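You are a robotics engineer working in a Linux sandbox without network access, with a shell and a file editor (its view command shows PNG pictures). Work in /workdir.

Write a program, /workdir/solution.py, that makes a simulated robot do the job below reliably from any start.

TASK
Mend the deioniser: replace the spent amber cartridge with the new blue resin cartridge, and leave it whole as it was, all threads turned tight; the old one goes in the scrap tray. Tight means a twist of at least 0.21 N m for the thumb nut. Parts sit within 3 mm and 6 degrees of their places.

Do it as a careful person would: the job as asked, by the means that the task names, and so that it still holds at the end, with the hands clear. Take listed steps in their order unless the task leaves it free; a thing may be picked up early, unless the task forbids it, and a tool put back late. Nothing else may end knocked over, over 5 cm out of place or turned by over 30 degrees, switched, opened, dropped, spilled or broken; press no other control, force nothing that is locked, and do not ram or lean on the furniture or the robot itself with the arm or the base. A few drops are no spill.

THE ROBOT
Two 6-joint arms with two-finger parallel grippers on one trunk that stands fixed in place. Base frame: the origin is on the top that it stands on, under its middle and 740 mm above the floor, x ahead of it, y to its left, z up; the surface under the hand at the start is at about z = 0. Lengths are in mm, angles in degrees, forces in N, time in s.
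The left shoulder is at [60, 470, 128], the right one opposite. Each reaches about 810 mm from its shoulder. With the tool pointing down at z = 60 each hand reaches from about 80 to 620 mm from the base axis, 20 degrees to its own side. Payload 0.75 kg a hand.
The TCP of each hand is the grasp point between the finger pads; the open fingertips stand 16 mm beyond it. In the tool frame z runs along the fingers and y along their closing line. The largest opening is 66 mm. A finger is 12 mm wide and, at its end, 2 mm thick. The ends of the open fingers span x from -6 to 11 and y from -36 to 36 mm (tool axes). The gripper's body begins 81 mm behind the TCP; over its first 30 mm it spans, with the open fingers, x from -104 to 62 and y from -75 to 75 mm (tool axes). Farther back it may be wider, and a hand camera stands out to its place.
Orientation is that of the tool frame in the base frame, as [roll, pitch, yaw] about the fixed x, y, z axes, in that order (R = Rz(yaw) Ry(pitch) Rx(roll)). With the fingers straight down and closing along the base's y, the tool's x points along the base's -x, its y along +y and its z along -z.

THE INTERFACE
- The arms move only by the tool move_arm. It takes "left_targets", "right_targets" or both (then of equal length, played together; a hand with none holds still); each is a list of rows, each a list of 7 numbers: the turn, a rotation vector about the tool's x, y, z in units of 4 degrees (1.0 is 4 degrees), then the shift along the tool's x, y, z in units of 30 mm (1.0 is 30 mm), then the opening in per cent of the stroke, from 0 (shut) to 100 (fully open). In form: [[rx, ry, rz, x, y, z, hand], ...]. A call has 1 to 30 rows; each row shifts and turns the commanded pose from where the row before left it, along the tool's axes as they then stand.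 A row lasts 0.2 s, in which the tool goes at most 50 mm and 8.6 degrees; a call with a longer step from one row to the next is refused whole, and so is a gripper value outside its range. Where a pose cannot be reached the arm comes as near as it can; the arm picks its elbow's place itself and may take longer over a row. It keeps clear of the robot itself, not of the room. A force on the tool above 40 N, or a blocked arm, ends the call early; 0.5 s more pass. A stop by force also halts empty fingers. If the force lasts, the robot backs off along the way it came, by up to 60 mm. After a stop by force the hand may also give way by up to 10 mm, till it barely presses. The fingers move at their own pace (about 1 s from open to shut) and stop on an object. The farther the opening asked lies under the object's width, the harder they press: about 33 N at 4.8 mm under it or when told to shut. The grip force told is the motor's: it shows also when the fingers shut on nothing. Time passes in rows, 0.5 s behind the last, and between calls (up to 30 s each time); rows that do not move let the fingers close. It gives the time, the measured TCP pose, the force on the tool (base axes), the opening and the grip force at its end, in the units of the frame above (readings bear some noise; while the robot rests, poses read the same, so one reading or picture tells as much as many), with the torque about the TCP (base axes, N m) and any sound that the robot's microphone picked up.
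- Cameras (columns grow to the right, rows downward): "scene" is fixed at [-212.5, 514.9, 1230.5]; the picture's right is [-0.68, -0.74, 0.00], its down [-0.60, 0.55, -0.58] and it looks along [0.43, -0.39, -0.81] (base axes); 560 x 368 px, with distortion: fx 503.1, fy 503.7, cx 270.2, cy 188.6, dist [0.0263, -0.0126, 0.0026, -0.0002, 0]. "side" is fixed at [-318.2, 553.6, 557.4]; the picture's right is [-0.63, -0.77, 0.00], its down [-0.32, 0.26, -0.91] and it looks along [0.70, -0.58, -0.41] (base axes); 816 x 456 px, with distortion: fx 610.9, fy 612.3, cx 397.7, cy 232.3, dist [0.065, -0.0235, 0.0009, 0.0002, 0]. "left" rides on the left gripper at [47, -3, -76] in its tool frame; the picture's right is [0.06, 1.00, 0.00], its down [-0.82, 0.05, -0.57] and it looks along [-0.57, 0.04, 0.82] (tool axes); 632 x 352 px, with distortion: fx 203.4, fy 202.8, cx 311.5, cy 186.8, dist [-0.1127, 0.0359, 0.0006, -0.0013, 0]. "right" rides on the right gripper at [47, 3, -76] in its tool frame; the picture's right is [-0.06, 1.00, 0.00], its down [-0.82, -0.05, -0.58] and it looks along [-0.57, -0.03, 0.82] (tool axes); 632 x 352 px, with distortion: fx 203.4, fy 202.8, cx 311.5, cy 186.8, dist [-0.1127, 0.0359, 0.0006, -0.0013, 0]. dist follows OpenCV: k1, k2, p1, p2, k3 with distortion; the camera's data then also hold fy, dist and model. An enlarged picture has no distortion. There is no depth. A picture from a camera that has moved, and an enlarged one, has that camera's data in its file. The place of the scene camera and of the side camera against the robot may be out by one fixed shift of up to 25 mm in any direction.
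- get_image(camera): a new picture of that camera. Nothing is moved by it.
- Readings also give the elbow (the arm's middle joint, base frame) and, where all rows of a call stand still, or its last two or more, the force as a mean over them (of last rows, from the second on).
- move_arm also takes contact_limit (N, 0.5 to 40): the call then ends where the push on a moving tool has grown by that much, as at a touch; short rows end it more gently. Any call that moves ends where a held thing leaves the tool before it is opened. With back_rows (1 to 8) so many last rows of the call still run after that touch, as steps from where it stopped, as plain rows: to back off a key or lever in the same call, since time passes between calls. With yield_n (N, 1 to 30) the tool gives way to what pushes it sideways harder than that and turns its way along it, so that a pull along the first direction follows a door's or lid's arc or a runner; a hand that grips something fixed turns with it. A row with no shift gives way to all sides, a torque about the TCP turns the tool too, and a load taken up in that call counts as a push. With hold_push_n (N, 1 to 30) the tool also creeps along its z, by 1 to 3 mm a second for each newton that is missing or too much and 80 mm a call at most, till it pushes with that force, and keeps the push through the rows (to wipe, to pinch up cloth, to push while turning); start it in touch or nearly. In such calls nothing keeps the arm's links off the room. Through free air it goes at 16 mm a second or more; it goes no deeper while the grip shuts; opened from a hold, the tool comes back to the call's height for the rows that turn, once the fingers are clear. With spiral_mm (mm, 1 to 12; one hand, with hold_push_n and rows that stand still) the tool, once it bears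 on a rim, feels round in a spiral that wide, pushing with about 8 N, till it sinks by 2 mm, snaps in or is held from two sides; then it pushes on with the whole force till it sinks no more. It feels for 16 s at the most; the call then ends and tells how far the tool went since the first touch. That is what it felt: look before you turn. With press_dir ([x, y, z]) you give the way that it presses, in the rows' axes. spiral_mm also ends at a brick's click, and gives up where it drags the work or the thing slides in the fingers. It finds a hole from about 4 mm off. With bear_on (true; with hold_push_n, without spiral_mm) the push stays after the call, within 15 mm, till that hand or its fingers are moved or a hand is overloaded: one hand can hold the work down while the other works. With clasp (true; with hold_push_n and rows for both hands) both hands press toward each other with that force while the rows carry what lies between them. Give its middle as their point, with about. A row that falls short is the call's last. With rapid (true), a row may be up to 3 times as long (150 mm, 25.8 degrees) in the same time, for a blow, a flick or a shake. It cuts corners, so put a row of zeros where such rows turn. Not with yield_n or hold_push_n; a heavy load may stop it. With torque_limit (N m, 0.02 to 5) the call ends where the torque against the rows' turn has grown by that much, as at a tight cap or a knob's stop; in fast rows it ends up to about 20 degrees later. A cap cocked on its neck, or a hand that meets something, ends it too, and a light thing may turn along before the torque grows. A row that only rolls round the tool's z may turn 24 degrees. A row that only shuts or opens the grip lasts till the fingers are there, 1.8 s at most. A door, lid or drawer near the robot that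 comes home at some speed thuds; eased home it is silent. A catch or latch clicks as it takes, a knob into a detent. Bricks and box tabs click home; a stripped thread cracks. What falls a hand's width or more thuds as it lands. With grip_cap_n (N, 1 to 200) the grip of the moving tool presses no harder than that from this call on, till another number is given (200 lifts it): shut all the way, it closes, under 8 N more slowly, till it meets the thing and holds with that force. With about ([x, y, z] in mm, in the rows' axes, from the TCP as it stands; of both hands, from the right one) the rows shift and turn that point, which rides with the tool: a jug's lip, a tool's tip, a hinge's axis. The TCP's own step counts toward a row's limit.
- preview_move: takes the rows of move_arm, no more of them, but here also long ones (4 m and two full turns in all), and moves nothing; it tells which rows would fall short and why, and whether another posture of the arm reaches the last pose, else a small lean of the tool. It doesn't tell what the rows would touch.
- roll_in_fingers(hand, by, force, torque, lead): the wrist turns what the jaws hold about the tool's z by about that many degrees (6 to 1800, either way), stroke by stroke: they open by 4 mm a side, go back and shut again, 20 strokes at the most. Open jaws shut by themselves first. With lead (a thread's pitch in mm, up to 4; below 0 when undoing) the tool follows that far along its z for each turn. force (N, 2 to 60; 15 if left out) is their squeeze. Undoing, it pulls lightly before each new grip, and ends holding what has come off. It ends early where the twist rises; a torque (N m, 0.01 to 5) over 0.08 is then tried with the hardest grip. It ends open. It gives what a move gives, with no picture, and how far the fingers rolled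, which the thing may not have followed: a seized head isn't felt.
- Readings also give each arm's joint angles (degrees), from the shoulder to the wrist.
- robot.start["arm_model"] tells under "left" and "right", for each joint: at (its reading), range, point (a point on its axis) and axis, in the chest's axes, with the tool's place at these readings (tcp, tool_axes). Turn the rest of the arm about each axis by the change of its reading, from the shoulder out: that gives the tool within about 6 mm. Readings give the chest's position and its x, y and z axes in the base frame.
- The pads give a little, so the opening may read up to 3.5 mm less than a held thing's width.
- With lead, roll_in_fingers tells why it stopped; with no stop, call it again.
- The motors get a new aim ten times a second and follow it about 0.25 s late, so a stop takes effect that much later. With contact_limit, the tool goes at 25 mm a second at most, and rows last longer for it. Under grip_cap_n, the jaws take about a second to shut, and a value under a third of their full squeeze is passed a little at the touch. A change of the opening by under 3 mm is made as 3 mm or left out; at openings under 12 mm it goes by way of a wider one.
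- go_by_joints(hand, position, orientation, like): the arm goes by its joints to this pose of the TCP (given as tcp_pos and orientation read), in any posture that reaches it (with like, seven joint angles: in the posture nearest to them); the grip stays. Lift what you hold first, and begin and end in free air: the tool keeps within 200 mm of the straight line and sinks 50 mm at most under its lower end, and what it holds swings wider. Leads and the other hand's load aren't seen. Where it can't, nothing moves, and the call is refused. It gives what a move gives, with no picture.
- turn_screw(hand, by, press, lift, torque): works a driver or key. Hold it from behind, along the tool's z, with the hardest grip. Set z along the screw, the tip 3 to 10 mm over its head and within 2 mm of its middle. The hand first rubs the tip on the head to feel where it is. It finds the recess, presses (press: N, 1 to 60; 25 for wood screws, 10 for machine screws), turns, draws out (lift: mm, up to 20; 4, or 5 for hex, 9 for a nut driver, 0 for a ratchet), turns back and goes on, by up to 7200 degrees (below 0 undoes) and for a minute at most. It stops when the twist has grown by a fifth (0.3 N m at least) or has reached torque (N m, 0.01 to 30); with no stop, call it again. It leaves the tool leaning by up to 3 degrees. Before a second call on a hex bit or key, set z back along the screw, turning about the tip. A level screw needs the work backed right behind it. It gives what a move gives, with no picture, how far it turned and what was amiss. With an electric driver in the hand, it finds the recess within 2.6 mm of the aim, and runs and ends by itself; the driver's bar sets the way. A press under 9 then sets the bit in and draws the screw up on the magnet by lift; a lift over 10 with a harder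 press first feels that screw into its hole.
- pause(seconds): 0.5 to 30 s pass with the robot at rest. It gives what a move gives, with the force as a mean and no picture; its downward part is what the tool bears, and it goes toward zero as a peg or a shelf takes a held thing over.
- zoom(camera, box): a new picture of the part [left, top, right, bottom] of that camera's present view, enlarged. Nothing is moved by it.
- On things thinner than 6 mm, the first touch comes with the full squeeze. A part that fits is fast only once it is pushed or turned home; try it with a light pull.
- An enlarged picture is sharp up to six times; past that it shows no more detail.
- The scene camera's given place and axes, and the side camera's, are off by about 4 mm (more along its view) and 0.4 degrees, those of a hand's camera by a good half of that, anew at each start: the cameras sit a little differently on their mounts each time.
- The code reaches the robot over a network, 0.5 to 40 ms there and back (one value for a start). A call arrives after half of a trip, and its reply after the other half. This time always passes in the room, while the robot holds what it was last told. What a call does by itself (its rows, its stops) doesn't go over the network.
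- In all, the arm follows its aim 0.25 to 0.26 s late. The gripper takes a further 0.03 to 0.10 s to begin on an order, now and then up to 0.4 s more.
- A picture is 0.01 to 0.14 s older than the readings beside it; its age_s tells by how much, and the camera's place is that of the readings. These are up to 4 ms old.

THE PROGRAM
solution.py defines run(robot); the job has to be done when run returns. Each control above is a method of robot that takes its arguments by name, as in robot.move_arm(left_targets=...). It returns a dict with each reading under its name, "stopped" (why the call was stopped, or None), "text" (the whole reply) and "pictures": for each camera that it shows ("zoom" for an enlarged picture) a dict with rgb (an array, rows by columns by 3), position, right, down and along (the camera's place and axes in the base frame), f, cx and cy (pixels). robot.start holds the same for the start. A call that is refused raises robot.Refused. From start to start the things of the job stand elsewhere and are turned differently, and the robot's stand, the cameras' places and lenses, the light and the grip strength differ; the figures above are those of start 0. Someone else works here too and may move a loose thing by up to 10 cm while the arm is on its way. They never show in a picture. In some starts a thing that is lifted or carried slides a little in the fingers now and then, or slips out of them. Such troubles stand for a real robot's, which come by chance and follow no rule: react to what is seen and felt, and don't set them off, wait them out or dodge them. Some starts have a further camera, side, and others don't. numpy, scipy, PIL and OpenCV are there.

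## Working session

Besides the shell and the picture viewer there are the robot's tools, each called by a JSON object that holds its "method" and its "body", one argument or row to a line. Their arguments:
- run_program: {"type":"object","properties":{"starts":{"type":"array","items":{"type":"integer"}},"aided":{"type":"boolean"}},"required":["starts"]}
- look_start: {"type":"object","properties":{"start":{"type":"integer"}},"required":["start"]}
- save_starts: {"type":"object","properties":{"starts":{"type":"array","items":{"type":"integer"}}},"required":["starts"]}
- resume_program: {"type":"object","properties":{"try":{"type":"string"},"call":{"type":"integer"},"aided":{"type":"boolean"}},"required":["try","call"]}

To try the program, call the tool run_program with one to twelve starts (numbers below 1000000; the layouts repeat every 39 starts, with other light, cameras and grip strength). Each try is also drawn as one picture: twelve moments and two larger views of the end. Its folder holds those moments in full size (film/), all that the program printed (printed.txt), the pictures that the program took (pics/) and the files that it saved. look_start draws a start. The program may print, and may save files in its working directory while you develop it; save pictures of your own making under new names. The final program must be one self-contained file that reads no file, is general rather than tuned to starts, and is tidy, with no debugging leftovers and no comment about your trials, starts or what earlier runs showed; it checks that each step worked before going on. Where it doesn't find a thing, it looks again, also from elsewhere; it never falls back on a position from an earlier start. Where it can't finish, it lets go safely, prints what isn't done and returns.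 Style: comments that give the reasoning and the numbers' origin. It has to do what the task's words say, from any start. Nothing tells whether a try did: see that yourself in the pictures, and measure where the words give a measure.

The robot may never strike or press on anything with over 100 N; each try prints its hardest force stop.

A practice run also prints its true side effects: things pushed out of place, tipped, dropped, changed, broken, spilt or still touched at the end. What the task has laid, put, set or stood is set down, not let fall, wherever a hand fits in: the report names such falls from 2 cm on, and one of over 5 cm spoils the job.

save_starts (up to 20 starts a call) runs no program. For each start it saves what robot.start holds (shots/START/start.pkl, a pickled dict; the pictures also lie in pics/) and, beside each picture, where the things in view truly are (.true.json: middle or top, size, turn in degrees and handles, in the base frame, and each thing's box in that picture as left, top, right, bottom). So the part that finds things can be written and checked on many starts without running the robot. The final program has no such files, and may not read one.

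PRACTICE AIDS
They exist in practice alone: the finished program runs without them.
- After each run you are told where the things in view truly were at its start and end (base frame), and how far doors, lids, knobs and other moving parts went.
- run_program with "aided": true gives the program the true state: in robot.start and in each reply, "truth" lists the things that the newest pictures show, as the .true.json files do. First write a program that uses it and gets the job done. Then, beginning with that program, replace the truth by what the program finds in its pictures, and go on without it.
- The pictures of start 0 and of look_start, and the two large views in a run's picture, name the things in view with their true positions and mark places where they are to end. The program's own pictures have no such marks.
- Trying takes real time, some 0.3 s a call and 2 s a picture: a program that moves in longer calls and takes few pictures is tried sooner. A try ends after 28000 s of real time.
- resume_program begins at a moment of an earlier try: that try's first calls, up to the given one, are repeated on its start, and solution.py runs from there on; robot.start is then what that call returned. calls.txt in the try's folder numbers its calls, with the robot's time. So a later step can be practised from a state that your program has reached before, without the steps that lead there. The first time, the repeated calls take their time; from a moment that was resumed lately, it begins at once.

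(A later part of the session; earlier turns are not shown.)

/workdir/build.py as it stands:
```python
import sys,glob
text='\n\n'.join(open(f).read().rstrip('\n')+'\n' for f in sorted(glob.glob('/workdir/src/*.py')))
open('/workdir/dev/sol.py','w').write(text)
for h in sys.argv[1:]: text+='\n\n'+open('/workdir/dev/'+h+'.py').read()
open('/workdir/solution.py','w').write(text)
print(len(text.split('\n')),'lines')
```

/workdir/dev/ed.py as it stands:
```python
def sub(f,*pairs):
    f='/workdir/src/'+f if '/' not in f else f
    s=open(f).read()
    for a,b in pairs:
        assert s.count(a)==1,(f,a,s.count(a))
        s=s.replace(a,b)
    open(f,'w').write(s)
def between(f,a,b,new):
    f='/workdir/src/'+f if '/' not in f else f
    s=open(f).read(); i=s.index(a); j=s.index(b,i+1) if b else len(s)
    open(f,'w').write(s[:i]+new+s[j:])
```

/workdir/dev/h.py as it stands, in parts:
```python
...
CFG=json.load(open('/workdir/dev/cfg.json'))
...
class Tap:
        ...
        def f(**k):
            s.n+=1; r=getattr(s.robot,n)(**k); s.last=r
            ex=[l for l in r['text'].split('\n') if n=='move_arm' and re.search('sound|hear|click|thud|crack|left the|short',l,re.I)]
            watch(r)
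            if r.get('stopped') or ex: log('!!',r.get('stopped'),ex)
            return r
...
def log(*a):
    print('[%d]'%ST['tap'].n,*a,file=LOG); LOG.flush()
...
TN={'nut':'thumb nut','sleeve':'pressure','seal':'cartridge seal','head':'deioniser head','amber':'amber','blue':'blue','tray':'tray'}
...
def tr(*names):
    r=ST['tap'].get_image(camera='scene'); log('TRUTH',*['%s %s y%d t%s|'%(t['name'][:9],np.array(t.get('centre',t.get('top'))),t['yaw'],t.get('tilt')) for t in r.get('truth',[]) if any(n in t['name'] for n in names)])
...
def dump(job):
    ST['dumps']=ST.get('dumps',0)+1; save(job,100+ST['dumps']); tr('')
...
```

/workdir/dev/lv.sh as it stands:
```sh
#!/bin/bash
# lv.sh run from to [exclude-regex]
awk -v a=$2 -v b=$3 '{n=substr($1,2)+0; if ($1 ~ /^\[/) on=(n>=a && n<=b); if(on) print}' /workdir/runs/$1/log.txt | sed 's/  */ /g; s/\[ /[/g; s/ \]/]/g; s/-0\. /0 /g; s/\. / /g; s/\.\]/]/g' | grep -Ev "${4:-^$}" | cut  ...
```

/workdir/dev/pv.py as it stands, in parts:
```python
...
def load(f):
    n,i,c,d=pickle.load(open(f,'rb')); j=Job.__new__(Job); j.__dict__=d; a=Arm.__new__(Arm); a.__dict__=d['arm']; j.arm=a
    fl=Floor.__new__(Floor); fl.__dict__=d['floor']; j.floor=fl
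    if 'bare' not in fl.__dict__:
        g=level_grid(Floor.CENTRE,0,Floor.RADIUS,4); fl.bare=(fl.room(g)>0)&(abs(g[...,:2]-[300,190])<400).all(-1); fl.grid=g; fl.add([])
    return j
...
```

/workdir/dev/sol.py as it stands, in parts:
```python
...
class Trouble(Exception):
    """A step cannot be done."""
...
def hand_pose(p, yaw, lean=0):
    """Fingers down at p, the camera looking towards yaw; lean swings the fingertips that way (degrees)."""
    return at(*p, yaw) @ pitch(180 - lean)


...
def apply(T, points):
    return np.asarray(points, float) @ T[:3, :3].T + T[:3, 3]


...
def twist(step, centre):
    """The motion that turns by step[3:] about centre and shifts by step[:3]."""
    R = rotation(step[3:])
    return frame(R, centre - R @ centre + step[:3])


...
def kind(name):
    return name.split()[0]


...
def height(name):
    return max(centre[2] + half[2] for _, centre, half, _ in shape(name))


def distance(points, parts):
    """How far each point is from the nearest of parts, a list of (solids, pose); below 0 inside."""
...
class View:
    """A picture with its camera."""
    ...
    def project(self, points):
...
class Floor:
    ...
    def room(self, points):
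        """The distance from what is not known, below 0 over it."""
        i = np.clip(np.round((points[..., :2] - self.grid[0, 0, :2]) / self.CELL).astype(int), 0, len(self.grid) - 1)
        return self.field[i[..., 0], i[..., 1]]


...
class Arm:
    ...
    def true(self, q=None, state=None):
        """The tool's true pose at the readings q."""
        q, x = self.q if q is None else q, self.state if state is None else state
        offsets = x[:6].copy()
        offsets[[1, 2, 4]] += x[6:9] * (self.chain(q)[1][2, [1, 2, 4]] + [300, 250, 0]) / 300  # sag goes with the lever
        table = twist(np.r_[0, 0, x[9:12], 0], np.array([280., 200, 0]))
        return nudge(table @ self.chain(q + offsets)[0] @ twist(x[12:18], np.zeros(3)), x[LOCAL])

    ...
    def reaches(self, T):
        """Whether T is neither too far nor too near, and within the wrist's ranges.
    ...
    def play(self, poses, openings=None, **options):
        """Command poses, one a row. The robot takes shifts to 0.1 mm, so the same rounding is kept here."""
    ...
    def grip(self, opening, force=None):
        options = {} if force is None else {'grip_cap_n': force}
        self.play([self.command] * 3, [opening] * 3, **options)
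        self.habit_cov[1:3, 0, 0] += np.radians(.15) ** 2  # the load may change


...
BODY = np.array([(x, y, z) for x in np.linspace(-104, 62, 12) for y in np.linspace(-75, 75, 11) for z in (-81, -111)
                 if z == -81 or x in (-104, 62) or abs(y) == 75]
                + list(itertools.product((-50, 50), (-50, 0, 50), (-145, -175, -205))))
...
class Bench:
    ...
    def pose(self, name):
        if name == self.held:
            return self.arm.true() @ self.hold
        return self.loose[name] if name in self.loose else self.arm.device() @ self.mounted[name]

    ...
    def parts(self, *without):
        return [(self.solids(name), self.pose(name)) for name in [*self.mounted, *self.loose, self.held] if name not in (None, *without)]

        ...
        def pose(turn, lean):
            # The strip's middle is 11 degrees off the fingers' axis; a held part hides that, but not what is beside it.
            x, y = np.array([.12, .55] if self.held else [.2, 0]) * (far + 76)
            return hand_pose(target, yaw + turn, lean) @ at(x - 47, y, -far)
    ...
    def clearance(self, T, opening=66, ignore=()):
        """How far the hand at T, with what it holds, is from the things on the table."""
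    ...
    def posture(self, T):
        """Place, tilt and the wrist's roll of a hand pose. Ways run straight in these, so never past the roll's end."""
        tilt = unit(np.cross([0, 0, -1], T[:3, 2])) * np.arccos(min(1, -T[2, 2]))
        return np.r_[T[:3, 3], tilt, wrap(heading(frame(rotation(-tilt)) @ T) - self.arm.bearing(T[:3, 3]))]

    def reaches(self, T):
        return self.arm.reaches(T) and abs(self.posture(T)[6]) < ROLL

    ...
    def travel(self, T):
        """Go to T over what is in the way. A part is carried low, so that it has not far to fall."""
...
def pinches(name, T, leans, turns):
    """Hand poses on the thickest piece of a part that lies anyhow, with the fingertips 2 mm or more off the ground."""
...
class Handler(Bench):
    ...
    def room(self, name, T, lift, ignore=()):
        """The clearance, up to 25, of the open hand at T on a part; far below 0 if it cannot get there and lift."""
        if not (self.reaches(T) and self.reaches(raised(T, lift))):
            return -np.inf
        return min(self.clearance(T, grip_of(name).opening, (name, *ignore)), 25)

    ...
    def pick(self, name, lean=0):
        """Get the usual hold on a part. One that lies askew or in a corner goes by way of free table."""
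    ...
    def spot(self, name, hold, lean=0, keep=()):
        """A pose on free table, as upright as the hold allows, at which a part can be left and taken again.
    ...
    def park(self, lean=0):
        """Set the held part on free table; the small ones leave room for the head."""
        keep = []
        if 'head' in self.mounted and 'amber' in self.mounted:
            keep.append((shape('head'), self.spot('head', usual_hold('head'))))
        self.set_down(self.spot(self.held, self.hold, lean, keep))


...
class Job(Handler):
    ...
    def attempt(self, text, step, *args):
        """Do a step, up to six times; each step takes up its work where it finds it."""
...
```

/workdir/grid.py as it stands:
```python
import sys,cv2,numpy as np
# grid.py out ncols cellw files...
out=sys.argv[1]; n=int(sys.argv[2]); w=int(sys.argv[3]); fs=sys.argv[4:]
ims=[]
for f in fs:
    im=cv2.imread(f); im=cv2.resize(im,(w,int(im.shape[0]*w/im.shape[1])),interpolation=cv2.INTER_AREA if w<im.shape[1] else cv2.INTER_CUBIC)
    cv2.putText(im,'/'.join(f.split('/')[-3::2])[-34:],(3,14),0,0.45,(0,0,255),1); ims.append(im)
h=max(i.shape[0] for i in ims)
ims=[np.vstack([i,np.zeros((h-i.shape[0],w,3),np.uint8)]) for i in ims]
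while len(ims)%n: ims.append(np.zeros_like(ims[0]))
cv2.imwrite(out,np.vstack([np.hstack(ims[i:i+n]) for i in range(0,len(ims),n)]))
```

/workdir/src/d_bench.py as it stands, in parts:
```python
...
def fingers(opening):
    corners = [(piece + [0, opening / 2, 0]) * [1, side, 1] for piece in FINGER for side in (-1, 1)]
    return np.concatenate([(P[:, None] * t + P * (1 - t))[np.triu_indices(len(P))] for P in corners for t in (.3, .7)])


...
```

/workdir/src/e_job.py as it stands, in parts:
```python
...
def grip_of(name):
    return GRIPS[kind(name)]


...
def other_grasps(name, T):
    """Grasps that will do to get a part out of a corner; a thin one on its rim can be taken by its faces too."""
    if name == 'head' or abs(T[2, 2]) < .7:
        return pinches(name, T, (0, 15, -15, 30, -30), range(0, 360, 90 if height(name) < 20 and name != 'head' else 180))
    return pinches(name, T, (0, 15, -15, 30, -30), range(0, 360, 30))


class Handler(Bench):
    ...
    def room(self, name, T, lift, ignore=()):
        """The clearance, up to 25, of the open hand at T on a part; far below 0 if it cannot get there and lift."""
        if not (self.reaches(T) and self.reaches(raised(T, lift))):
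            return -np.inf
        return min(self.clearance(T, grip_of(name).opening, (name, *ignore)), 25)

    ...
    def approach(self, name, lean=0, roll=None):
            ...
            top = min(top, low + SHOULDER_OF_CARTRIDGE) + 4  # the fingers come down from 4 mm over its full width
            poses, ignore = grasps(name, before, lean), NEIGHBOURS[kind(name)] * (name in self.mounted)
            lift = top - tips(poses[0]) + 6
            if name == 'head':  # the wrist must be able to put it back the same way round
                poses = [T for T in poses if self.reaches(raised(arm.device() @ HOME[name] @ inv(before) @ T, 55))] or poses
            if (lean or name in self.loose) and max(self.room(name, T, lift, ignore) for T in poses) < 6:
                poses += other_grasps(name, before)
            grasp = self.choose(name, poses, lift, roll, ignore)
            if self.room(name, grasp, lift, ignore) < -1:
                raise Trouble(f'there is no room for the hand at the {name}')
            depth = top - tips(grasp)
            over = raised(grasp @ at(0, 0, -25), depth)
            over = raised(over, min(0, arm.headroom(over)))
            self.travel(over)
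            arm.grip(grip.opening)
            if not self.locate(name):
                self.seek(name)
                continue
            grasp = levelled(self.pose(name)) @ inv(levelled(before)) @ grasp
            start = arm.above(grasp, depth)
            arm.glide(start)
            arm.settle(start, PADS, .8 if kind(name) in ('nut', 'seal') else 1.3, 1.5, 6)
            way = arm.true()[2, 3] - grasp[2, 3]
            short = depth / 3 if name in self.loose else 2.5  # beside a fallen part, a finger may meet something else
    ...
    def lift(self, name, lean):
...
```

```bash
cd /workdir; dev/lv.sh 052_start72 499 920 "TRUTH| ex |settle|plunge|sight|roll -?[0-9]+ q7|travel" | grep -E "DROP|search|SOUGHT|hold|STEP|XX" | cut -c1-130 | head -70; grep TRUTH runs/052_start72/log.txt | tr '|' '\n' | grep -E "blue|thumb|TRUTH" | cut -c1-60
```

```text
[499] == STEP 8 put_on blue
[515] hold blue [0.6 -0.8 59.5] [0.8 -0.3] True
[517] DROPPED at [239.9 76.2 104.2]
[525] search blue [(array([225.8, 57.9]), 0)]
[528] search blue [(array([225.6, 58.5]), 0)]
[528] SOUGHT blue [225.6 58.5 0] False
[541] hold blue [1.5 -0.6 60.8] [0.3 -0.2] True
[544] hold blue [1.6 -0.2 63.5] [0.2 -0.3] True
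[559] == STEP 9 move_seal
[561] == STEP 10 put_on head
[576] hold head [0.2 -0.8 19.5] [0.1 -0.1] True
[579] hold head [0.2 -0.7 19.8] [0.5 -0.1] True
[598] == STEP 11 put_on sleeve 1
[611] hold sleeve 1 [5.5 0.2 21] [-0.1 -0.4] True
[614] hold sleeve 1 [5.5 0 21.1] [-0.4 -0.5] True
[631] == STEP 12 put_on sleeve 2
[645] hold sleeve 2 [2.6 -0.2 18.9] [0.4 -0.1] True
[648] hold sleeve 2 [2.7 -0.1 19] [0.1 -0] True
[667] == STEP 13 run_down nut 1
[684] hold nut 1 [-0.2 0.3 19.8] [0.3 -0.1] True
[686] DROPPED at [346.4 329.4 60.6]
[694] search nut 1 [(array([357.4, 351.8]), 0), (array([359.8, 351]), 0)]
[697] search nut 1 [(array([357.3, 351.5]), 0), (array([359 , 350.7]), 0)]
[697] SOUGHT nut 1 [357.3 351.5 0] False
[712] hold nut 1 [-1.2 0.2 21.7] [0.4 -0.1] True
[715] hold nut 1 [-1.2 0 22] [0.5 -0.2] True
[791] == STEP 14 run_down nut 2
[805] hold nut 2 [-0.9 -0.3 20.1] [0.2 0] True
[807] DROPPED at [124.6 172 20.6]
[815] search nut 2 [(array([103.7, 186.3]), 0), (array([103.9, 184.2]), 0)]
[818] search nut 2 [(array([103.4, 186.3]), 0), (array([103.8, 184.2]), 0)]
[818] SOUGHT nut 2 [103.4 186.3 0] False
[832] hold nut 2 [0.4 -0.3 22.2] [-0.5 -0.6] True
[836] hold nut 2 [0.4 0.1 20.7] [-0.6 -0.5] True
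[518] TRUTH deioniser [312. 161.  67.] y-92 t0
 blue resi [224.  60.  42.] y-162 t0
 thumb nut [364. 362.   8.] y147 t0
 thumb nut [ 82. 199.   8.] y119 t0
[687] TRUTH deioniser [312. 161.  67.] y-92 t0
 blue resi [312. 161.  64.] y-89 t0
 thumb nut [354. 353.   8.] y152 t0
 thumb nut [ 82. 199.   8.] y119 t0
[808] TRUTH deioniser [312. 161.  67.] y-92 t0
 blue resi [312. 161.  64.] y-89 t0
 thumb nut [316. 261. 131.] y-159 t0
 thumb nut [102. 187.   8.] y144 t0
```

```bash
cd /workdir; cat > dev/x6.py <<'EOF'
def extra(job):
    arm=job.arm
    for name,z,tilt in CFG['tips']:
        log('== TIP',name)
        def topple():
            job.pick(name)
            S=job.spot(name,job.hold)
            P=[T for T in [hand_pose([*S[:2,3],z],yaw,tilt) for yaw in range(0,360,15)] if job.reaches(T)]
            job.travel(max(P,key=lambda T:job.clearance(T,66,(name,))))
            arm.grip(66); arm.play([arm.command]*5); tr(TN[kind(name)])
        job.attempt('topple',topple)
        def again():
            if job.held and arm.opening>0: raise Trouble('dropped')
            job.pick(name); job.park()
        def g():
            try: again()
            except Exception: log('XX',' '.join(re.findall(r'in (\w+)\n',traceback.format_exc()))+' '+traceback.format_exc().split('\n')[-2]); dump(job); raise
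        print(name,job.attempt('again',g),ST['tap'].n); tr(TN[kind(name)])
EOF
python build.py h x6; echo '{"draw":0,"resume":"044_start72/step08.pkl","last":8,"tips":[["blue",80,50],["nut 1",90,55],["sleeve 1",70,55],["nut 1",130,58]]}' > dev/cfg.json
```

```text
1917 lines
```

{"method": "resume_program", "body": {
  "try": "044_start72",
  "call": 348,
  "aided": true
}}

```text
start 72: the program ran to its end; ended at 738 s after 228 calls; force stops 0; side effects: none; picture: runs/053_start72/film.png
truly, at the start (base frame, mm): deioniser base middle [316.0, 161.0, 67.0], turned -91.0 degrees; carbon cartridge middle [316.0, 219.0, 64.0], turned -91.0 degrees; blue resin cartridge middle [211.0, 44.0, 42.0], turned -170.0 degrees; fine filter cartridge middle [315.0, 103.0, 64.0], turned -91.0 degrees; deioniser head middle [316.0, 161.0, 105.0], turned -91.0 degrees; pressure sleeve middle [317.0, 261.0, 118.0], turned -91.0 degrees; pressure sleeve middle [315.0, 61.0, 118.0], turned -91.0 degrees; thumb nut middle [317.0, 261.0, 131.0], turned -91.0 degrees; thumb nut middle [315.0, 61.0, 131.0], turned -91.0 degrees; spent amber cartridge middle [316.0, 161.0, 64.0], turned -91.0 degrees; spent tray top [182.0, -98.0, 4.0], turned -83.0 degrees; sonde body middle [340.0, -480.0, 38.0], turned -90.0 degrees; leaflet middle [531.0, 181.0, 133.0], turned -92.0 degrees; sealing ring middle [215.0, -480.0, 16.0], turned -90.0 degrees; battery middle [248.0, -355.0, 30.0], turned -90.0 degrees; battery middle [202.0, -355.0, 30.0], turned -90.0 degrees
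truly, at the end (base frame, mm): deioniser base middle [312.0, 161.0, 67.0], turned -92.0 degrees; carbon cartridge middle [315.0, 219.0, 64.0], turned -92.0 degrees; cartridge seal middle [315.0, 219.0, 95.0], turned -92.0 degrees; blue resin cartridge middle [152.0, 62.0, 42.0], turned 65.0 degrees; cartridge seal middle [152.0, 61.0, 73.0], turned 128.0 degrees; fine filter cartridge middle [310.0, 103.0, 64.0], turned -92.0 degrees; cartridge seal middle [310.0, 103.0, 95.0], turned -92.0 degrees; deioniser head middle [198.0, 235.0, 8.0], turned -105.0 degrees; pressure sleeve middle [352.0, 348.0, 5.0], turned 150.0 degrees; pressure sleeve middle [94.0, 115.0, 5.0], turned -122.0 degrees; thumb nut middle [406.0, 260.0, 8.0], turned -55.0 degrees; thumb nut middle [82.0, 199.0, 8.0], turned 119.0 degrees; spent amber cartridge middle [146.0, -92.0, 46.0], turned -127.0 degrees; spent tray top [182.0, -98.0, 4.0], turned -83.0 degrees; sonde body middle [340.0, -480.0, 38.0], turned -90.0 degrees; battery middle [248.0, -355.0, 30.0], turned -90.0 degrees
Trying to again: dropped.
blue True 443
Trying to again: dropped.
Trying to again: there is no room for the hand at the nut 1.
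Trying to again: there is no room for the hand at the nut 1.
Trying to again: there is no room for the hand at the nut 1.
Trying to again: there is no room for the hand at the nut 1.
Trying to again: there is no room for the hand at the nut 1.
nut 1 False 492
Trying to again: dropped.
sleeve 1 True 544
Trying to topple: there is no room for the hand at the nut 1.
Trying to topple: there is no room for the hand at the nut 1.
Trying to topple: there is no room for the hand at the nut 1.
Trying to topple: there is no room for the hand at the nut 1.
Trying to topple: there is no room for the hand at the nut 1.
Trying to topple: there is no room for the hand at the nut 1.
Trying to again: there is no room for the hand at the nut 1.
Trying to again: there is no room for the hand at the nut 1.
Trying to again: there is no room for the hand at the nut 1.
Trying to again: a place is out of reach.
Trying to again: a place is out of reach.
Trying to again: a place is out of reach.
nut 1 False 575
real 140 s cpu 28
```

```bash
cd /workdir; dev/lv.sh 053_start72 348 545 " ex |settle|sight|roll -?[0-9]+ q7" | grep -E "DROP|search|SOUGHT|hold|TIP|XX|TRUTH|plunge|grip" | grep -v "TRUTH deion" | cut -c1-150 | head -70; P=runs/053_start72/pics; python grid.py v/g.png 2 632 $(ls $P/*left.png | sed -n '9p;10p;11p;12p;13p;18p')
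```

```text
[348] == TIP blue
[356] plunge 31.6 of 32.2 n2 Fz 1.0 z 62.9
[358] grip 0 25 w 39.1 21.6 dev [123.9 -97.8 63.1]
[362] hold blue [2.8 -0.9 63.4] [-0.4 0] True
[366] TRUTH blue resi [153 78 20] y-120 t90|
[366] XX g again <run_path>.Trouble: dropped
[369] grip 0 None w 0.0 2.4 dev [100.1 -141 78.9]
[374] search blue [(array([130.1, 90.7]), -30), (array([191 , 55.6]), 150)]
[377] search blue [(array([191.3, 55.5]), 150), (array([130.4, 90.4]), -30)]
[377] SOUGHT blue [191.3 55.5 20] False
[383] plunge 40.3 of 40.7 n1 Fz 1.9 z 24.4
[385] grip 0 25 w 38.4 22.9 dev [92.5 -151.9 24.2]
[389] hold blue [37.6 -0.3 4.4] [-57.3 -0] True
[391] hold blue [37.6 -0.5 7] [-57.3 0] True
[396] plunge 10.6 of 13.5 n4 Fz 12.4 z 23.5
[407] plunge 38.7 of 38.2 n2 Fz 2.1 z 24.8
[409] grip 0 25 w 38.8 22.0 dev [-348.1 -20.4 25.3]
[413] hold blue [-17.5 -0.3 31.6] [34.8 0.8] True
[415] hold blue [-17.2 -0.3 31] [34.5 0.9] True
[420] plunge 7.4 of 14.6 n4 Fz 10.6 z 36.4
[429] plunge 32.4 of 32.2 n1 Fz 0.1 z 62.0
[431] grip 0 25 w 38.4 22.2 dev [103.1 -156.4 61.9]
[435] hold blue [2.2 0.7 61.5] [0.1 -0.3] True
[437] hold blue [2.2 0.7 61.6] [0.1 -0.4] True
[440] plunge 5.3 of 11.9 n2 Fz 9.0 z 62.2
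[444] TRUTH blue resi [152 62 42] y65 t0|
[444] == TIP nut 1
[454] plunge 17.9 of 16.8 n2 Fz 0.4 z 20.4
[456] grip 0 20 w 28.5 18.5 dev [-202.5 45.1 20.7]
[460] hold nut 1 [-0.7 0.3 20.9] [0.4 -0.6] True
[464] TRUTH thumb nut [406 260 8] y-55 t180| thumb nut [82 199 8] y119 t0|
[464] XX g again <run_path>.Trouble: dropped
[467] grip 0 None w 0.0 0.4 dev [-189.2 28 85.7]
[472] search nut 1 [(array([405.2, 260.8]), 0), (array([409.1, 258]), 0)]
[475] search nut 1 [(array([409.4, 257.9]), 0), (array([407.8, 259]), 0)]
[475] SOUGHT nut 1 [409.4 257.9 16] False
[475] XX g again pick lift approach <run_path>.Trouble: there is no room for the hand at the nut 1
[479] XX g again pick lift approach <run_path>.Trouble: there is no room for the hand at the nut 1
[483] XX g again pick lift approach <run_path>.Trouble: there is no room for the hand at the nut 1
[487] XX g again pick lift approach <run_path>.Trouble: there is no room for the hand at the nut 1
[491] XX g again pick lift approach <run_path>.Trouble: there is no room for the hand at the nut 1
[493] TRUTH thumb nut [406 260 8] y-55 t180| thumb nut [82 199 8] y119 t0|
[493] == TIP sleeve 1
[500] plunge 12.5 of 11.8 n2 Fz -0.1 z 19.7
[502] grip 0 15 w 18.9 16.6 dev [-221.3 -28.3 19.7]
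[506] hold sleeve 1 [2.9 0.2 19.2] [0 -0.1] True
[510] TRUTH pressure [344 292 5] y137 t180| pressure [94 115 5] y-122 t0|
[510] XX g again <run_path>.Trouble: dropped
[513] grip 0 None w 0.0 1.6 dev [-188.3 31.8 71.1]
[518] search sleeve 1 [(array([347 , 290.2]), 0), (array([330.7, 288.8]), 150)]
[521] search sleeve 1 [(array([346.9, 289.8]), 0), (array([339.3, 292.2]), 2)]
[521] SOUGHT sleeve 1 [346.9 289.8 0] False
[529] plunge 10.8 of 11.5 n3 Fz 8.1 z 21.0
[531] grip 0 15 w 18.9 12.6 dev [-134.4 31.1 21.2]
[535] hold sleeve 1 [3.1 0.3 22] [-0.4 -0.4] True
[537] hold sleeve 1 [3.1 0.3 22.2] [-0.8 -0.4] True
[541] plunge 9.3 of 13.7 n3 Fz 10.5 z 20.8
[545] TRUTH pressure [352 348 5] y150 t180| pressure [94 115 5] y-122 t0|
[545] == TIP nut 1
```

View /workdir/v/g.png

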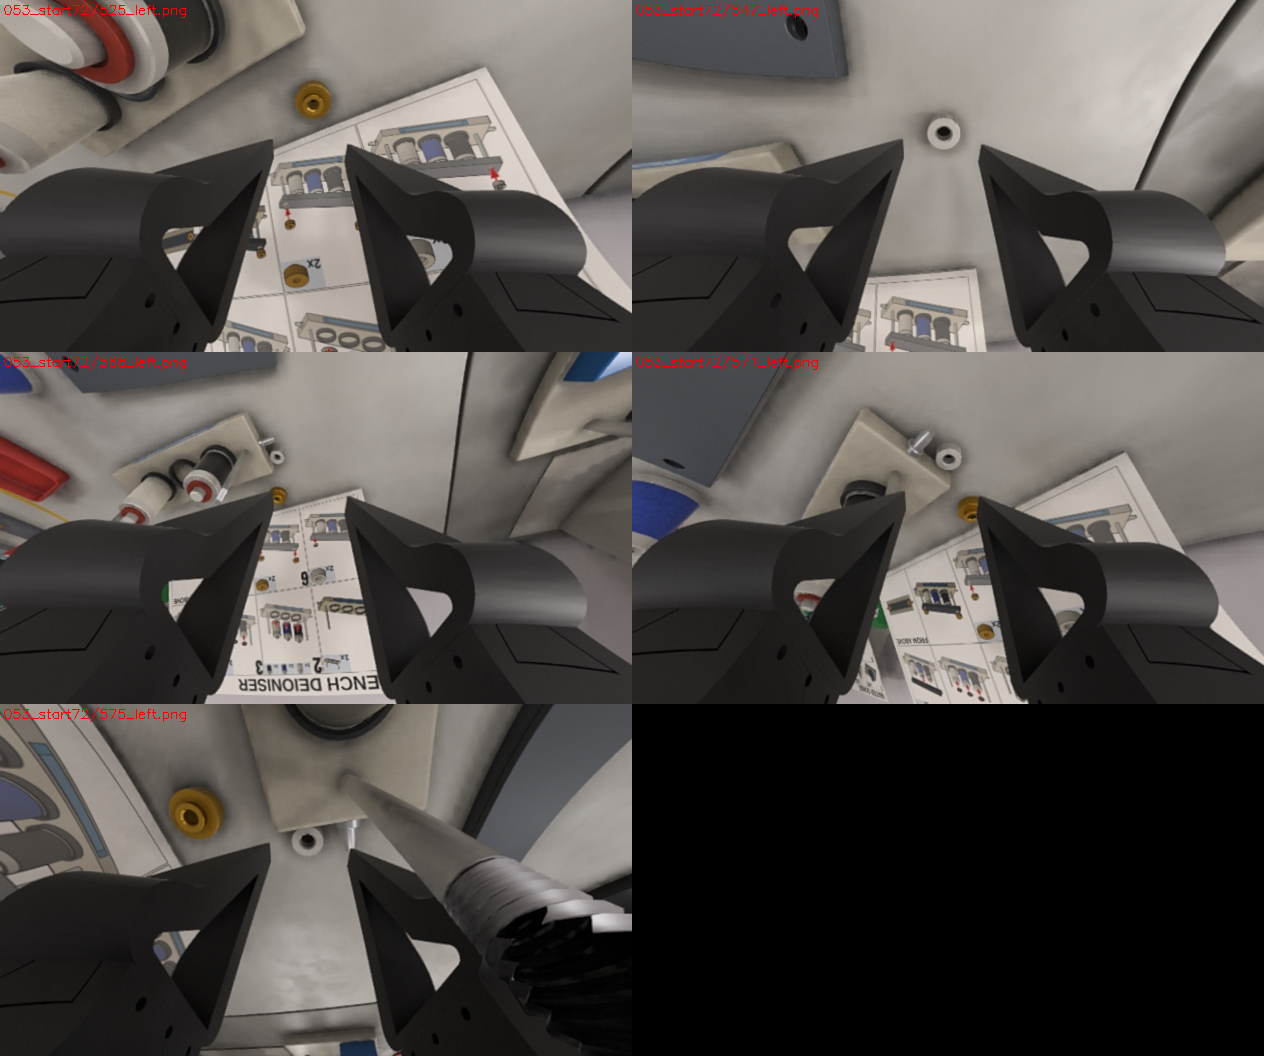

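```bash
cd /workdir; ls runs/053_start72/film | head -20; ls runs/*/pics/*zoom.png | wc -l; cd dev; cat > t10.py <<'EOF'
from pv import *
j=load('/workdir/runs/053_start72/step103.pkl'); name='nut 1'; T=j.pose(name); print(T)
for lean in (0,15,30,45,52):
    P=pinches(name,T,(lean,-lean),range(0,360,15)); r=[j.room(name,Q,25) for Q in P]; i=np.argmax(r); Q=P[i]
    pts=apply(Q,BODY); d=distance(pts,j.parts(name)); f=np.maximum(j.floor.room(pts)+pts[:,2]/1.9,pts[:,2]-240)
    print(lean,round(r[i]),j.posture(Q),'parts',round(d.min()),BODY[d.argmin()],'floor',round(f.min()),BODY[f.argmin()])
EOF
python t10.py; cd ..; python - <<'EOF'
import cv2,glob,numpy as np
fs=sorted(glob.glob('/workdir/runs/053_start72/film/*'))
print([cv2.imread(f).shape for f in fs][:3])
EOF
```

```text
00_351s.png
01_414s.png
02_463s.png
03_491s.png
04_545s.png
05_598s.png
06_618s.png
07_632s.png
08_655s.png
09_699s.png
10_728s.png
11_738s.png
1459
[[ -1.  -0.   0. 409.]
 [ -0.   1.   0. 258.]
 [ -0.   0.  -1.  16.]
 [  0.   0.   0.   1.]]
0 -31 [ 406.  258.   20.   -0.    0.    0. -148.] parts -2 [-89.  45. -81.] floor -31 [ 62.  45. -81.]
15 -2 [ 403.  258.   20.    0.   -0.    0. -148.] parts -2 [-74.  30. -81.] floor 3 [ 62.  30. -81.]
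30 -1 [405. 266.  19.  -0.  -0.  -0. 151.] parts -1 [  2.  75. -81.] floor 8 [ 62. -75. -81.]
45 -3 [408. 264.  21.  -1.  -0.  -0. -44.] parts 9 [-59. -75. -81.] floor -3 [ 47.  75. -81.]
52 -9 [ 399.  252.   14.    0.   -1.    0. -117.] parts -9 [ -89.   75. -111.] floor 22 [ 62.  75. -81.]
[(400, 640, 3), (400, 640, 3), (400, 640, 3)]
```

```bash
cd /workdir; python - <<'EOF'
import cv2,numpy as np
a=cv2.imread('start0/pics/000_side.png'); print(a.shape)
b=cv2.imread('runs/053_start72/film/02_463s.png'); c=cv2.imread('runs/053_start72/film/01_414s.png');d=cv2.imread('runs/053_start72/film/04_545s.png')
cv2.imwrite('v/g.png',np.vstack([np.hstack([cv2.resize(a,(640,400)),b]),np.hstack([c,d])]))
EOF
```

```text
(456, 816, 3)
```

View /workdir/v/g.png

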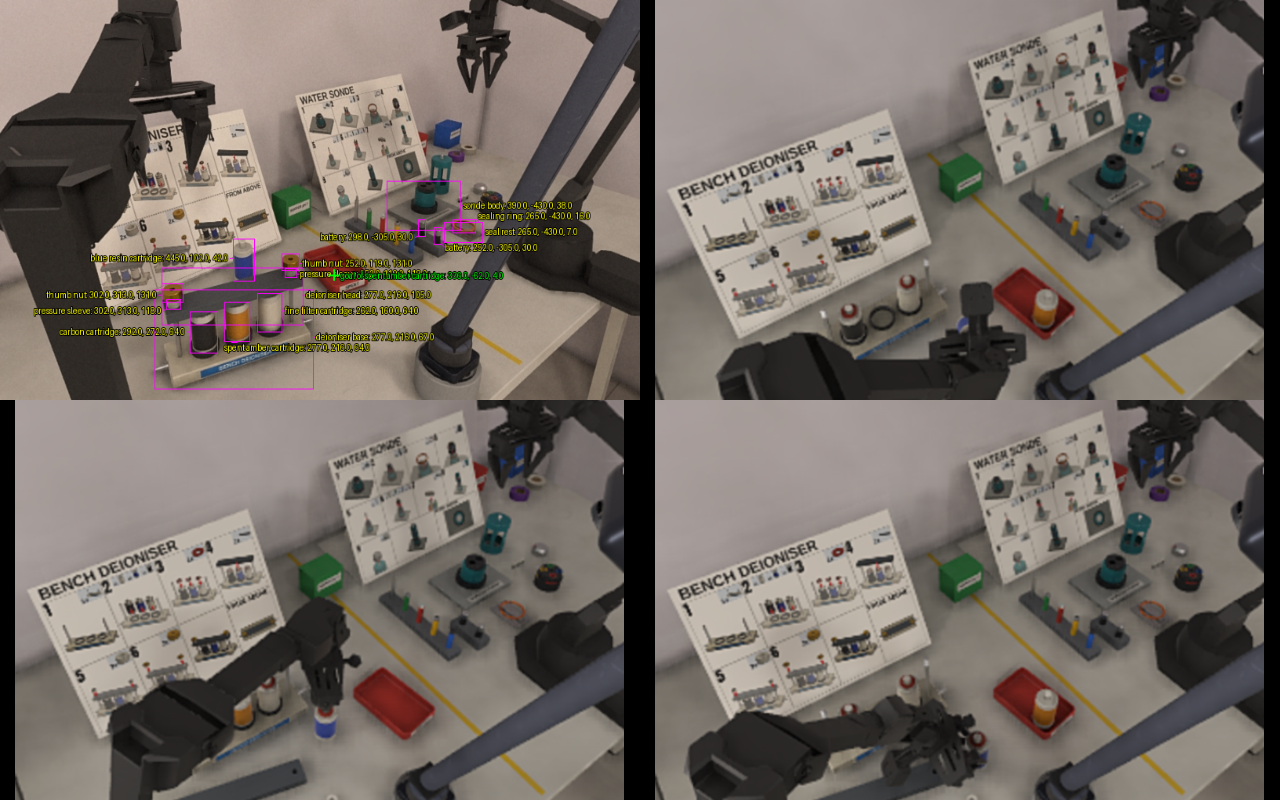

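```bash
cd /workdir; cat > dev/x7.py <<'EOF'
def extra(job):
    arm=job.arm; ims=[]; robot=ST['tap']
    for yaw in (-40,5,50,95):
        job.travel(hand_pose([330,250,230],yaw-45,0)); arm.grip(66)
        P=apply(arm.true(),[0,0,-90]); row=[]
        for cam in ST['cams']:
            if cam not in ('scene','side'): continue
            v=View(robot.get_image(camera=cam)['pictures'][cam]); c=v.project(np.array(P)); k=170*v.f[0]/norm(P-v.pose[:3,3])
            p=robot.zoom(camera=cam,box=[int(max(0,c[0]-k)),int(max(0,c[1]-k*.8)),int(min(v.size[0],c[0]+k)),int(min(v.size[1],c[1]+k*.8))])['pictures']['zoom']
            z=View(p); im=np.clip(255*(np.array(p['rgb'])[...,::-1]/255.)**.55,0,255).astype(np.uint8).copy()
            off=np.zeros(3)
            for zz,col in ((-81,(0,255,0)),(-111,(0,0,255))):
                B=apply(arm.true(),[(-104,-75,zz),(62,-75,zz),(62,75,zz),(-104,75,zz)])
                cv2.polylines(im,[z.project(B).astype(np.int32)],True,col,1,cv2.LINE_AA)
            cv2.circle(im,tuple(z.project(apply(arm.true(),[47,-3,-76])).astype(int).tolist()),3,(255,255,0),-1)
            for s in (-33,33): cv2.circle(im,tuple(z.project(apply(arm.true(),[3.7,s,17])).astype(int).tolist()),3,(0,255,255),-1)
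            row.append(cv2.resize(im,(400,320)))
        ims.append(np.vstack(row))
    cv2.imwrite('hand.png',np.hstack(ims))
EOF
python build.py h x7; ls runs/044_start*/step01.pkl; for s in 64 69 72 77; do python - <<EOF
import pickle
print($s,pickle.load(open('/workdir/runs/044_start$s/step01.pkl','rb'))[:3])
EOF
done
```

```text
1918 lines
runs/044_start64/step01.pkl
runs/044_start69/step01.pkl
runs/044_start72/step01.pkl
runs/044_start77/step01.pkl
64 (20, 1, ['scene', 'right', 'left', 'side'])
69 (21, 1, ['scene', 'right', 'left', 'side'])
72 (20, 1, ['scene', 'right', 'left', 'side'])
77 (20, 1, ['scene', 'right', 'left', 'side'])
```

```bash
cd /workdir; echo '{"draw":0,"resume":"044_start77/step01.pkl","last":1}' > dev/cfg.json
```

```text
(no output)
```

{"method": "resume_program", "body": {
  "try": "044_start77",
  "call": 20,
  "aided": true
}}

```text
start 77: the program ran to its end; ended at 38 s after 24 calls; force stops 0; side effects: none; picture: runs/054_start77/film.png
truly, at the start (base frame, mm): deioniser base middle [341.0, 152.0, 67.0], turned -119.0 degrees; carbon cartridge middle [370.0, 203.0, 64.0], turned -119.0 degrees; blue resin cartridge middle [237.0, 359.0, 42.0], turned -58.0 degrees; fine filter cartridge middle [313.0, 102.0, 64.0], turned -119.0 degrees; deioniser head middle [341.0, 152.0, 105.0], turned -119.0 degrees; pressure sleeve middle [390.0, 240.0, 118.0], turned -119.0 degrees; pressure sleeve middle [292.0, 65.0, 118.0], turned -119.0 degrees; thumb nut middle [390.0, 240.0, 131.0], turned -119.0 degrees; thumb nut middle [292.0, 65.0, 131.0], turned -119.0 degrees; spent amber cartridge middle [341.0, 152.0, 64.0], turned -119.0 degrees; spent tray top [354.0, -93.0, 4.0], turned -98.0 degrees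; sonde body middle [340.0, -480.0, 38.0], turned -90.0 degrees; battery middle [248.0, -355.0, 30.0], turned -90.0 degrees; sealing ring middle [215.0, -480.0, 16.0], turned -90.0 degrees; battery middle [202.0, -355.0, 30.0], turned -90.0 degrees; seal rest middle [215.0, -480.0, 7.0], turned -90.0 degrees
truly, at the end (base frame, mm): deioniser base middle [341.0, 152.0, 67.0], turned -119.0 degrees; carbon cartridge middle [370.0, 203.0, 64.0], turned -119.0 degrees; blue resin cartridge middle [237.0, 359.0, 42.0], turned -58.0 degrees; fine filter cartridge middle [313.0, 102.0, 64.0], turned -119.0 degrees; deioniser head middle [341.0, 152.0, 105.0], turned -119.0 degrees; pressure sleeve middle [390.0, 240.0, 118.0], turned -119.0 degrees; pressure sleeve middle [292.0, 65.0, 118.0], turned -119.0 degrees; thumb nut middle [390.0, 240.0, 131.0], turned -119.0 degrees; thumb nut middle [292.0, 65.0, 131.0], turned -119.0 degrees; spent amber cartridge middle [341.0, 152.0, 64.0], turned -119.0 degrees; spent tray top [354.0, -93.0, 4.0], turned -98.0 degrees; leaflet middle [570.0, 113.0, 133.0], turned -93.0 degrees; sonde body middle [340.0, -480.0, 38.0], turned -90.0 degrees; battery middle [248.0, -355.0, 30.0], turned -90.0 degrees; sealing ring middle [215.0, -480.0, 16.0], turned -90.0 degrees; battery middle [202.0, -355.0, 30.0], turned -90.0 degrees
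real 12 s cpu 1
```

View /workdir/runs/054_start77/hand.png

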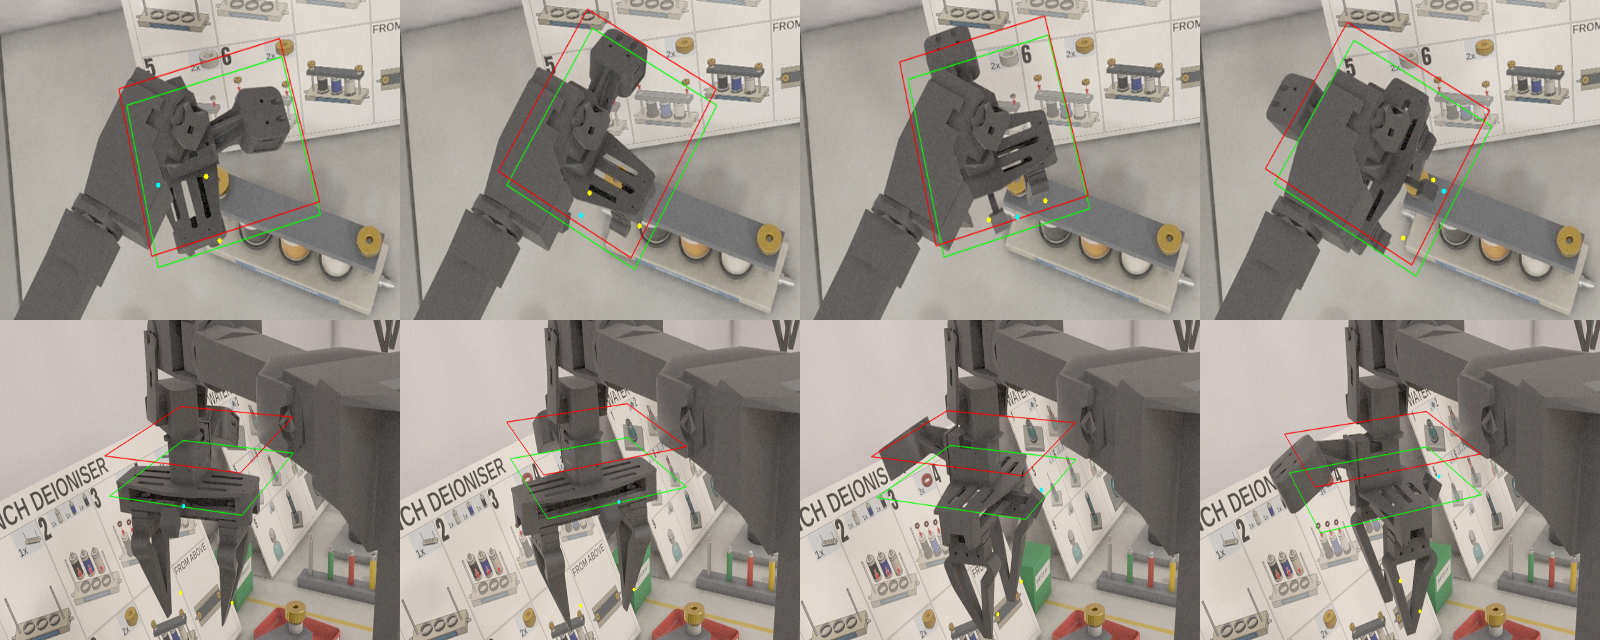

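```bash
cd /workdir; cat > dev/e1.py <<'EOF'
import sys; sys.path.insert(0,'/workdir/dev')
from ed import *
between('d_bench.py','# The underside of the gripper','# Standpoints (x','''# The underside of the gripper's body and the same 30 mm farther back, from the data sheet, and the wrist.
# The body has its full width only along the fingers' rail, and is 60 mm wide at its ends.
BODY = np.array([(x, y * np.interp(x, [-104, -40, 35, 62], [30, 75, 75, 30]), z)
                 for x in np.linspace(-104, 62, 12) for y in np.linspace(-1, 1, 11) for z in (-81, -111)
                 if z == -81 or x in (-104, 62) or abs(y) == 1]
                + list(itertools.product((-50, 50), (-50, 0, 50), (-145, -175, -205))))
''')
between('e_job.py','def other_grasps(name, T):','class Handler','''def other_grasps(name, T):
    """Grasps that will do to get a part out of a corner; a thin one on its rim can be taken by its faces too."""
    step = 180 if name == 'head' else 15 if abs(T[2, 2]) > .7 else 90 if height(name) < 20 else 180
    return pinches(name, T, (0, 15, -15, 30, -30, 45), range(0, 360, step))


''')
EOF
python dev/e1.py; python build.py h; cd dev; python t10.py;  cat > t12.py <<'EOF'
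from pv import *
j=load('/workdir/runs/051_start72/step104.pkl'); name='blue'; T=j.pose(name); print(T)
for side in (0,15,-15,25,-25,35,-35):
  best=[]
  for lean in (0,15,30,45):
    P=[Q@twist(np.r_[0,0,0,np.radians(side),0,0],np.array([0,0,4.])) for Q in pinches(name,T,(lean,-lean),(0,180))]; r=[j.room(name,Q,25) for Q in P]; i=np.argmax(r); Q=P[i]
    pts=apply(Q,BODY); d=distance(pts,j.parts(name)); f=distance(apply(Q,fingers(60)),j.parts(name))
    best.append('%d: %.0f body %.0f fing %.0f low %.0f|'%(lean,r[i],d.min(),f.min(),apply(Q,fingers(60))[:,2].min()))
  print(side,*best)
EOF
python t12.py
```

```text
1898 lines
[[ -1.  -0.   0. 409.]
 [ -0.   1.   0. 258.]
 [ -0.   0.  -1.  16.]
 [  0.   0.   0.   1.]]
0 -23 [408. 261.  20.   0.   0.   0. 151.] parts 1 [ -44.   72. -111.] floor -23 [ 62. -30. -81.]
15 -2 [ 403.  258.   20.    0.   -0.    0. -148.] parts -2 [-74.  31. -81.] floor 3 [ 62.  30. -81.]
30 0 [407. 260.  22.  -0.  -0.  -0. -14.] parts 0 [  2. -75. -81.] floor 12 [-104.   30.  -81.]
45 -1 [408. 264.  21.  -1.  -0.  -0. -44.] parts 12 [-44. -72. -81.] floor -1 [ 32.  75. -81.]
52 -9 [ 399.  252.   14.    0.   -1.    0. -117.] parts -9 [ -89.   41. -111.] floor 24 [ 32.  75. -81.]
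[[ -0.  -1.  -0. 247.]
 [  0.  -0.   1. 100.]
 [ -1.   0.   0.  20.]
 [  0.   0.   0.   1.]]
0 0: -6 body 0 fing -6 low 7| 15: -6 body 6 fing -6 low 6| 30: -7 body -2 fing -7 low 6| 45: -11 body -2 fing -11 low 7|
15 0: -13 body -3 fing -13 low -1| 15: -10 body -2 fing -10 low -1| 30: -14 body -14 fing -9 low -1| 45: -10 body -10 fing -9 low 2|
-15 0: -7 body 18 fing -7 low -1| 15: -7 body 25 fing -7 low -1| 30: -8 body 5 fing -8 low -1| 45: -8 body 6 fing -8 low 2|
25 0: -14 body -3 fing -14 low -5| 15: -10 body -5 fing -10 low -6| 30: -10 body -9 fing -10 low -4| 45: -10 body -5 fing -10 low -1|
-25 0: -1 body 35 fing -1 low -5| 15: -2 body 40 fing -2 low -6| 30: -4 body 24 fing -4 low -4| 45: -5 body 23 fing -5 low -1|
35 0: -3 body 34 fing -3 low -9| 15: -1 body 35 fing -1 low -9| 30: -9 body -6 fing -9 low -8| 45: -10 body -6 fing -10 low -4|
-35 0: -4 body 34 fing -4 low -9| 15: -1 body 30 fing -1 low -9| 30: -4 body 26 fing -4 low -8| 45: -6 body 23 fing -6 low -4|
```

```bash
cd /workdir; cat > dev/e1.py <<'EOF'
import sys; sys.path.insert(0,'/workdir/dev')
from ed import *
sub('e_job.py',
('''        """The clearance, up to 25, of the open hand at T on a part; far below 0 if it cannot get there and lift."""''',
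'''        """The clearance, up to 25, of the hand at T, open 4 mm a side round a part; -inf if it cannot get there and lift."""'''),
("self.clearance(T, grip_of(name).opening, (name, *ignore))","self.clearance(T, grip_of(name).width + 8, (name, *ignore))"),
('''            if self.room(name, grasp, lift, ignore) < -1:
''','''            room = self.room(name, grasp, lift, ignore)
            if room < -3:  # the hand is reckoned a little too big
'''),
('''            self.travel(over)
            arm.grip(grip.opening)
''','''            self.travel(over)
            arm.grip(min(grip.opening, grip.width + 8 + 2 * max(room, 0)))
'''))
EOF
python dev/e1.py; python build.py h x6; echo '{"draw":0,"resume":"044_start72/step08.pkl","last":8,"tips":[["nut 1",90,55],["nut 2",60,58],["sleeve 2",50,58],["nut 1",60,58]]}' > dev/cfg.json
```

```text
1919 lines
```

{"method": "resume_program", "body": {
  "try": "044_start72",
  "call": 348,
  "aided": true
}}

```text
start 72: the program ran to its end; ended at 1053 s after 407 calls; force stops 0; side effects: none; picture: runs/055_start72/film.png
truly, at the start (base frame, mm): deioniser base middle [316.0, 161.0, 67.0], turned -91.0 degrees; carbon cartridge middle [316.0, 219.0, 64.0], turned -91.0 degrees; blue resin cartridge middle [211.0, 44.0, 42.0], turned -170.0 degrees; fine filter cartridge middle [315.0, 103.0, 64.0], turned -91.0 degrees; deioniser head middle [316.0, 161.0, 105.0], turned -91.0 degrees; pressure sleeve middle [317.0, 261.0, 118.0], turned -91.0 degrees; pressure sleeve middle [315.0, 61.0, 118.0], turned -91.0 degrees; thumb nut middle [317.0, 261.0, 131.0], turned -91.0 degrees; thumb nut middle [315.0, 61.0, 131.0], turned -91.0 degrees; spent amber cartridge middle [316.0, 161.0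, 64.0], turned -91.0 degrees; spent tray top [182.0, -98.0, 4.0], turned -83.0 degrees; sonde body middle [340.0, -480.0, 38.0], turned -90.0 degrees; leaflet middle [531.0, 181.0, 133.0], turned -92.0 degrees; sealing ring middle [215.0, -480.0, 16.0], turned -90.0 degrees; battery middle [248.0, -355.0, 30.0], turned -90.0 degrees; battery middle [202.0, -355.0, 30.0], turned -90.0 degrees
truly, at the end (base frame, mm): deioniser base middle [312.0, 161.0, 67.0], turned -92.0 degrees; carbon cartridge middle [315.0, 219.0, 64.0], turned -92.0 degrees; cartridge seal middle [315.0, 219.0, 95.0], turned -92.0 degrees; blue resin cartridge middle [211.0, 44.0, 42.0], turned -171.0 degrees; cartridge seal middle [211.0, 44.0, 73.0], turned -118.0 degrees; fine filter cartridge middle [310.0, 103.0, 64.0], turned -92.0 degrees; cartridge seal middle [310.0, 103.0, 95.0], turned -92.0 degrees; deioniser head middle [198.0, 235.0, 8.0], turned -105.0 degrees; pressure sleeve middle [291.0, 388.0, 5.0], turned -72.0 degrees; pressure sleeve middle [129.0, 75.0, 5.0], turned 75.0 degrees; thumb nut middle [428.0, 206.0, 12.0], turned -1.0 degrees; thumb nut middle [103.0, 184.0, 8.0], turned 123.0 degrees; spent amber cartridge middle [146.0, -92.0, 46.0], turned -127.0 degrees; spent tray top [182.0, -98.0, 4.0], turned -83.0 degrees; sonde body middle [340.0, -480.0, 38.0], turned -90.0 degrees; battery middle [248.0, -355.0, 30.0], turned -90.0 degrees
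Trying to again: dropped.
Trying to again: the nut 1 was not found again.
Trying to again: the nut 1 was not found again.
Trying to again: the nut 1 was not found again.
Trying to again: the nut 1 was not found again.
Trying to again: the nut 1 was not found again.
nut 1 False 596
Trying to again: dropped.
nut 2 True 654
Trying to again: dropped.
sleeve 2 True 705
Trying to topple: there is no room for the hand at the nut 1.
Trying to topple: there is no room for the hand at the nut 1.
Trying to topple: there is no room for the hand at the nut 1.
Trying to topple: there is no room for the hand at the nut 1.
Trying to topple: there is no room for the hand at the nut 1.
Trying to topple: there is no room for the hand at the nut 1.
Trying to again: there is no room for the hand at the nut 1.
Trying to again: there is no room for the hand at the nut 1.
Trying to again: there is no room for the hand at the nut 1.
Trying to again: there is no room for the hand at the nut 1.
Trying to again: there is no room for the hand at the nut 1.
Trying to again: there is no room for the hand at the nut 1.
nut 1 False 754
real 348 s cpu 108
```

```bash
cd /workdir; grep -E "TRUTH (thumb|press)" runs/055_start72/log.txt | cut -c1-120;  python - <<'EOF'
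import pickle
print(pickle.load(open('/workdir/runs/053_start72/step103.pkl','rb'))[:3])
EOF
cat > dev/x8.py <<'EOF'
def extra(job):
    name=CFG['name']
    def g():
        try: job.pick(name); job.park()
        except Exception: log('XX',' '.join(re.findall(r'in (\w+)\n',traceback.format_exc()))+' '+traceback.format_exc().split('\n')[-2]); dump(job); raise
    print(name,job.attempt('again',g),ST['tap'].n); tr(TN[kind(name)])
EOF
python build.py h x8; echo '{"draw":0,"resume":"053_start72/step103.pkl","first":8,"last":8,"name":"nut 1"}' > dev/cfg.json
```

```text
[366] TRUTH thumb nut [428. 206.  12.] y-1 t47| thumb nut [ 82. 199.   8.] y119 t0|
[597] TRUTH thumb nut [428. 206.  12.] y-1 t47| thumb nut [ 82. 199.   8.] y119 t0|
[616] TRUTH thumb nut [428. 206.  12.] y-1 t47| thumb nut [128. 216.   8.] y123 t0|
[655] TRUTH thumb nut [428. 206.  12.] y-1 t47| thumb nut [103. 184.   8.] y123 t0|
[672] TRUTH pressure  [291. 388.   5.] y-72 t0| pressure  [116.  65.   5.] y134 t0|
[706] TRUTH pressure  [291. 388.   5.] y-72 t0| pressure  [129.  75.   5.] y75 t0|
[755] TRUTH thumb nut [428. 206.  12.] y-1 t47| thumb nut [103. 184.   8.] y123 t0|
(475, 103, ['scene', 'right', 'left', 'side'])
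1907 lines
```

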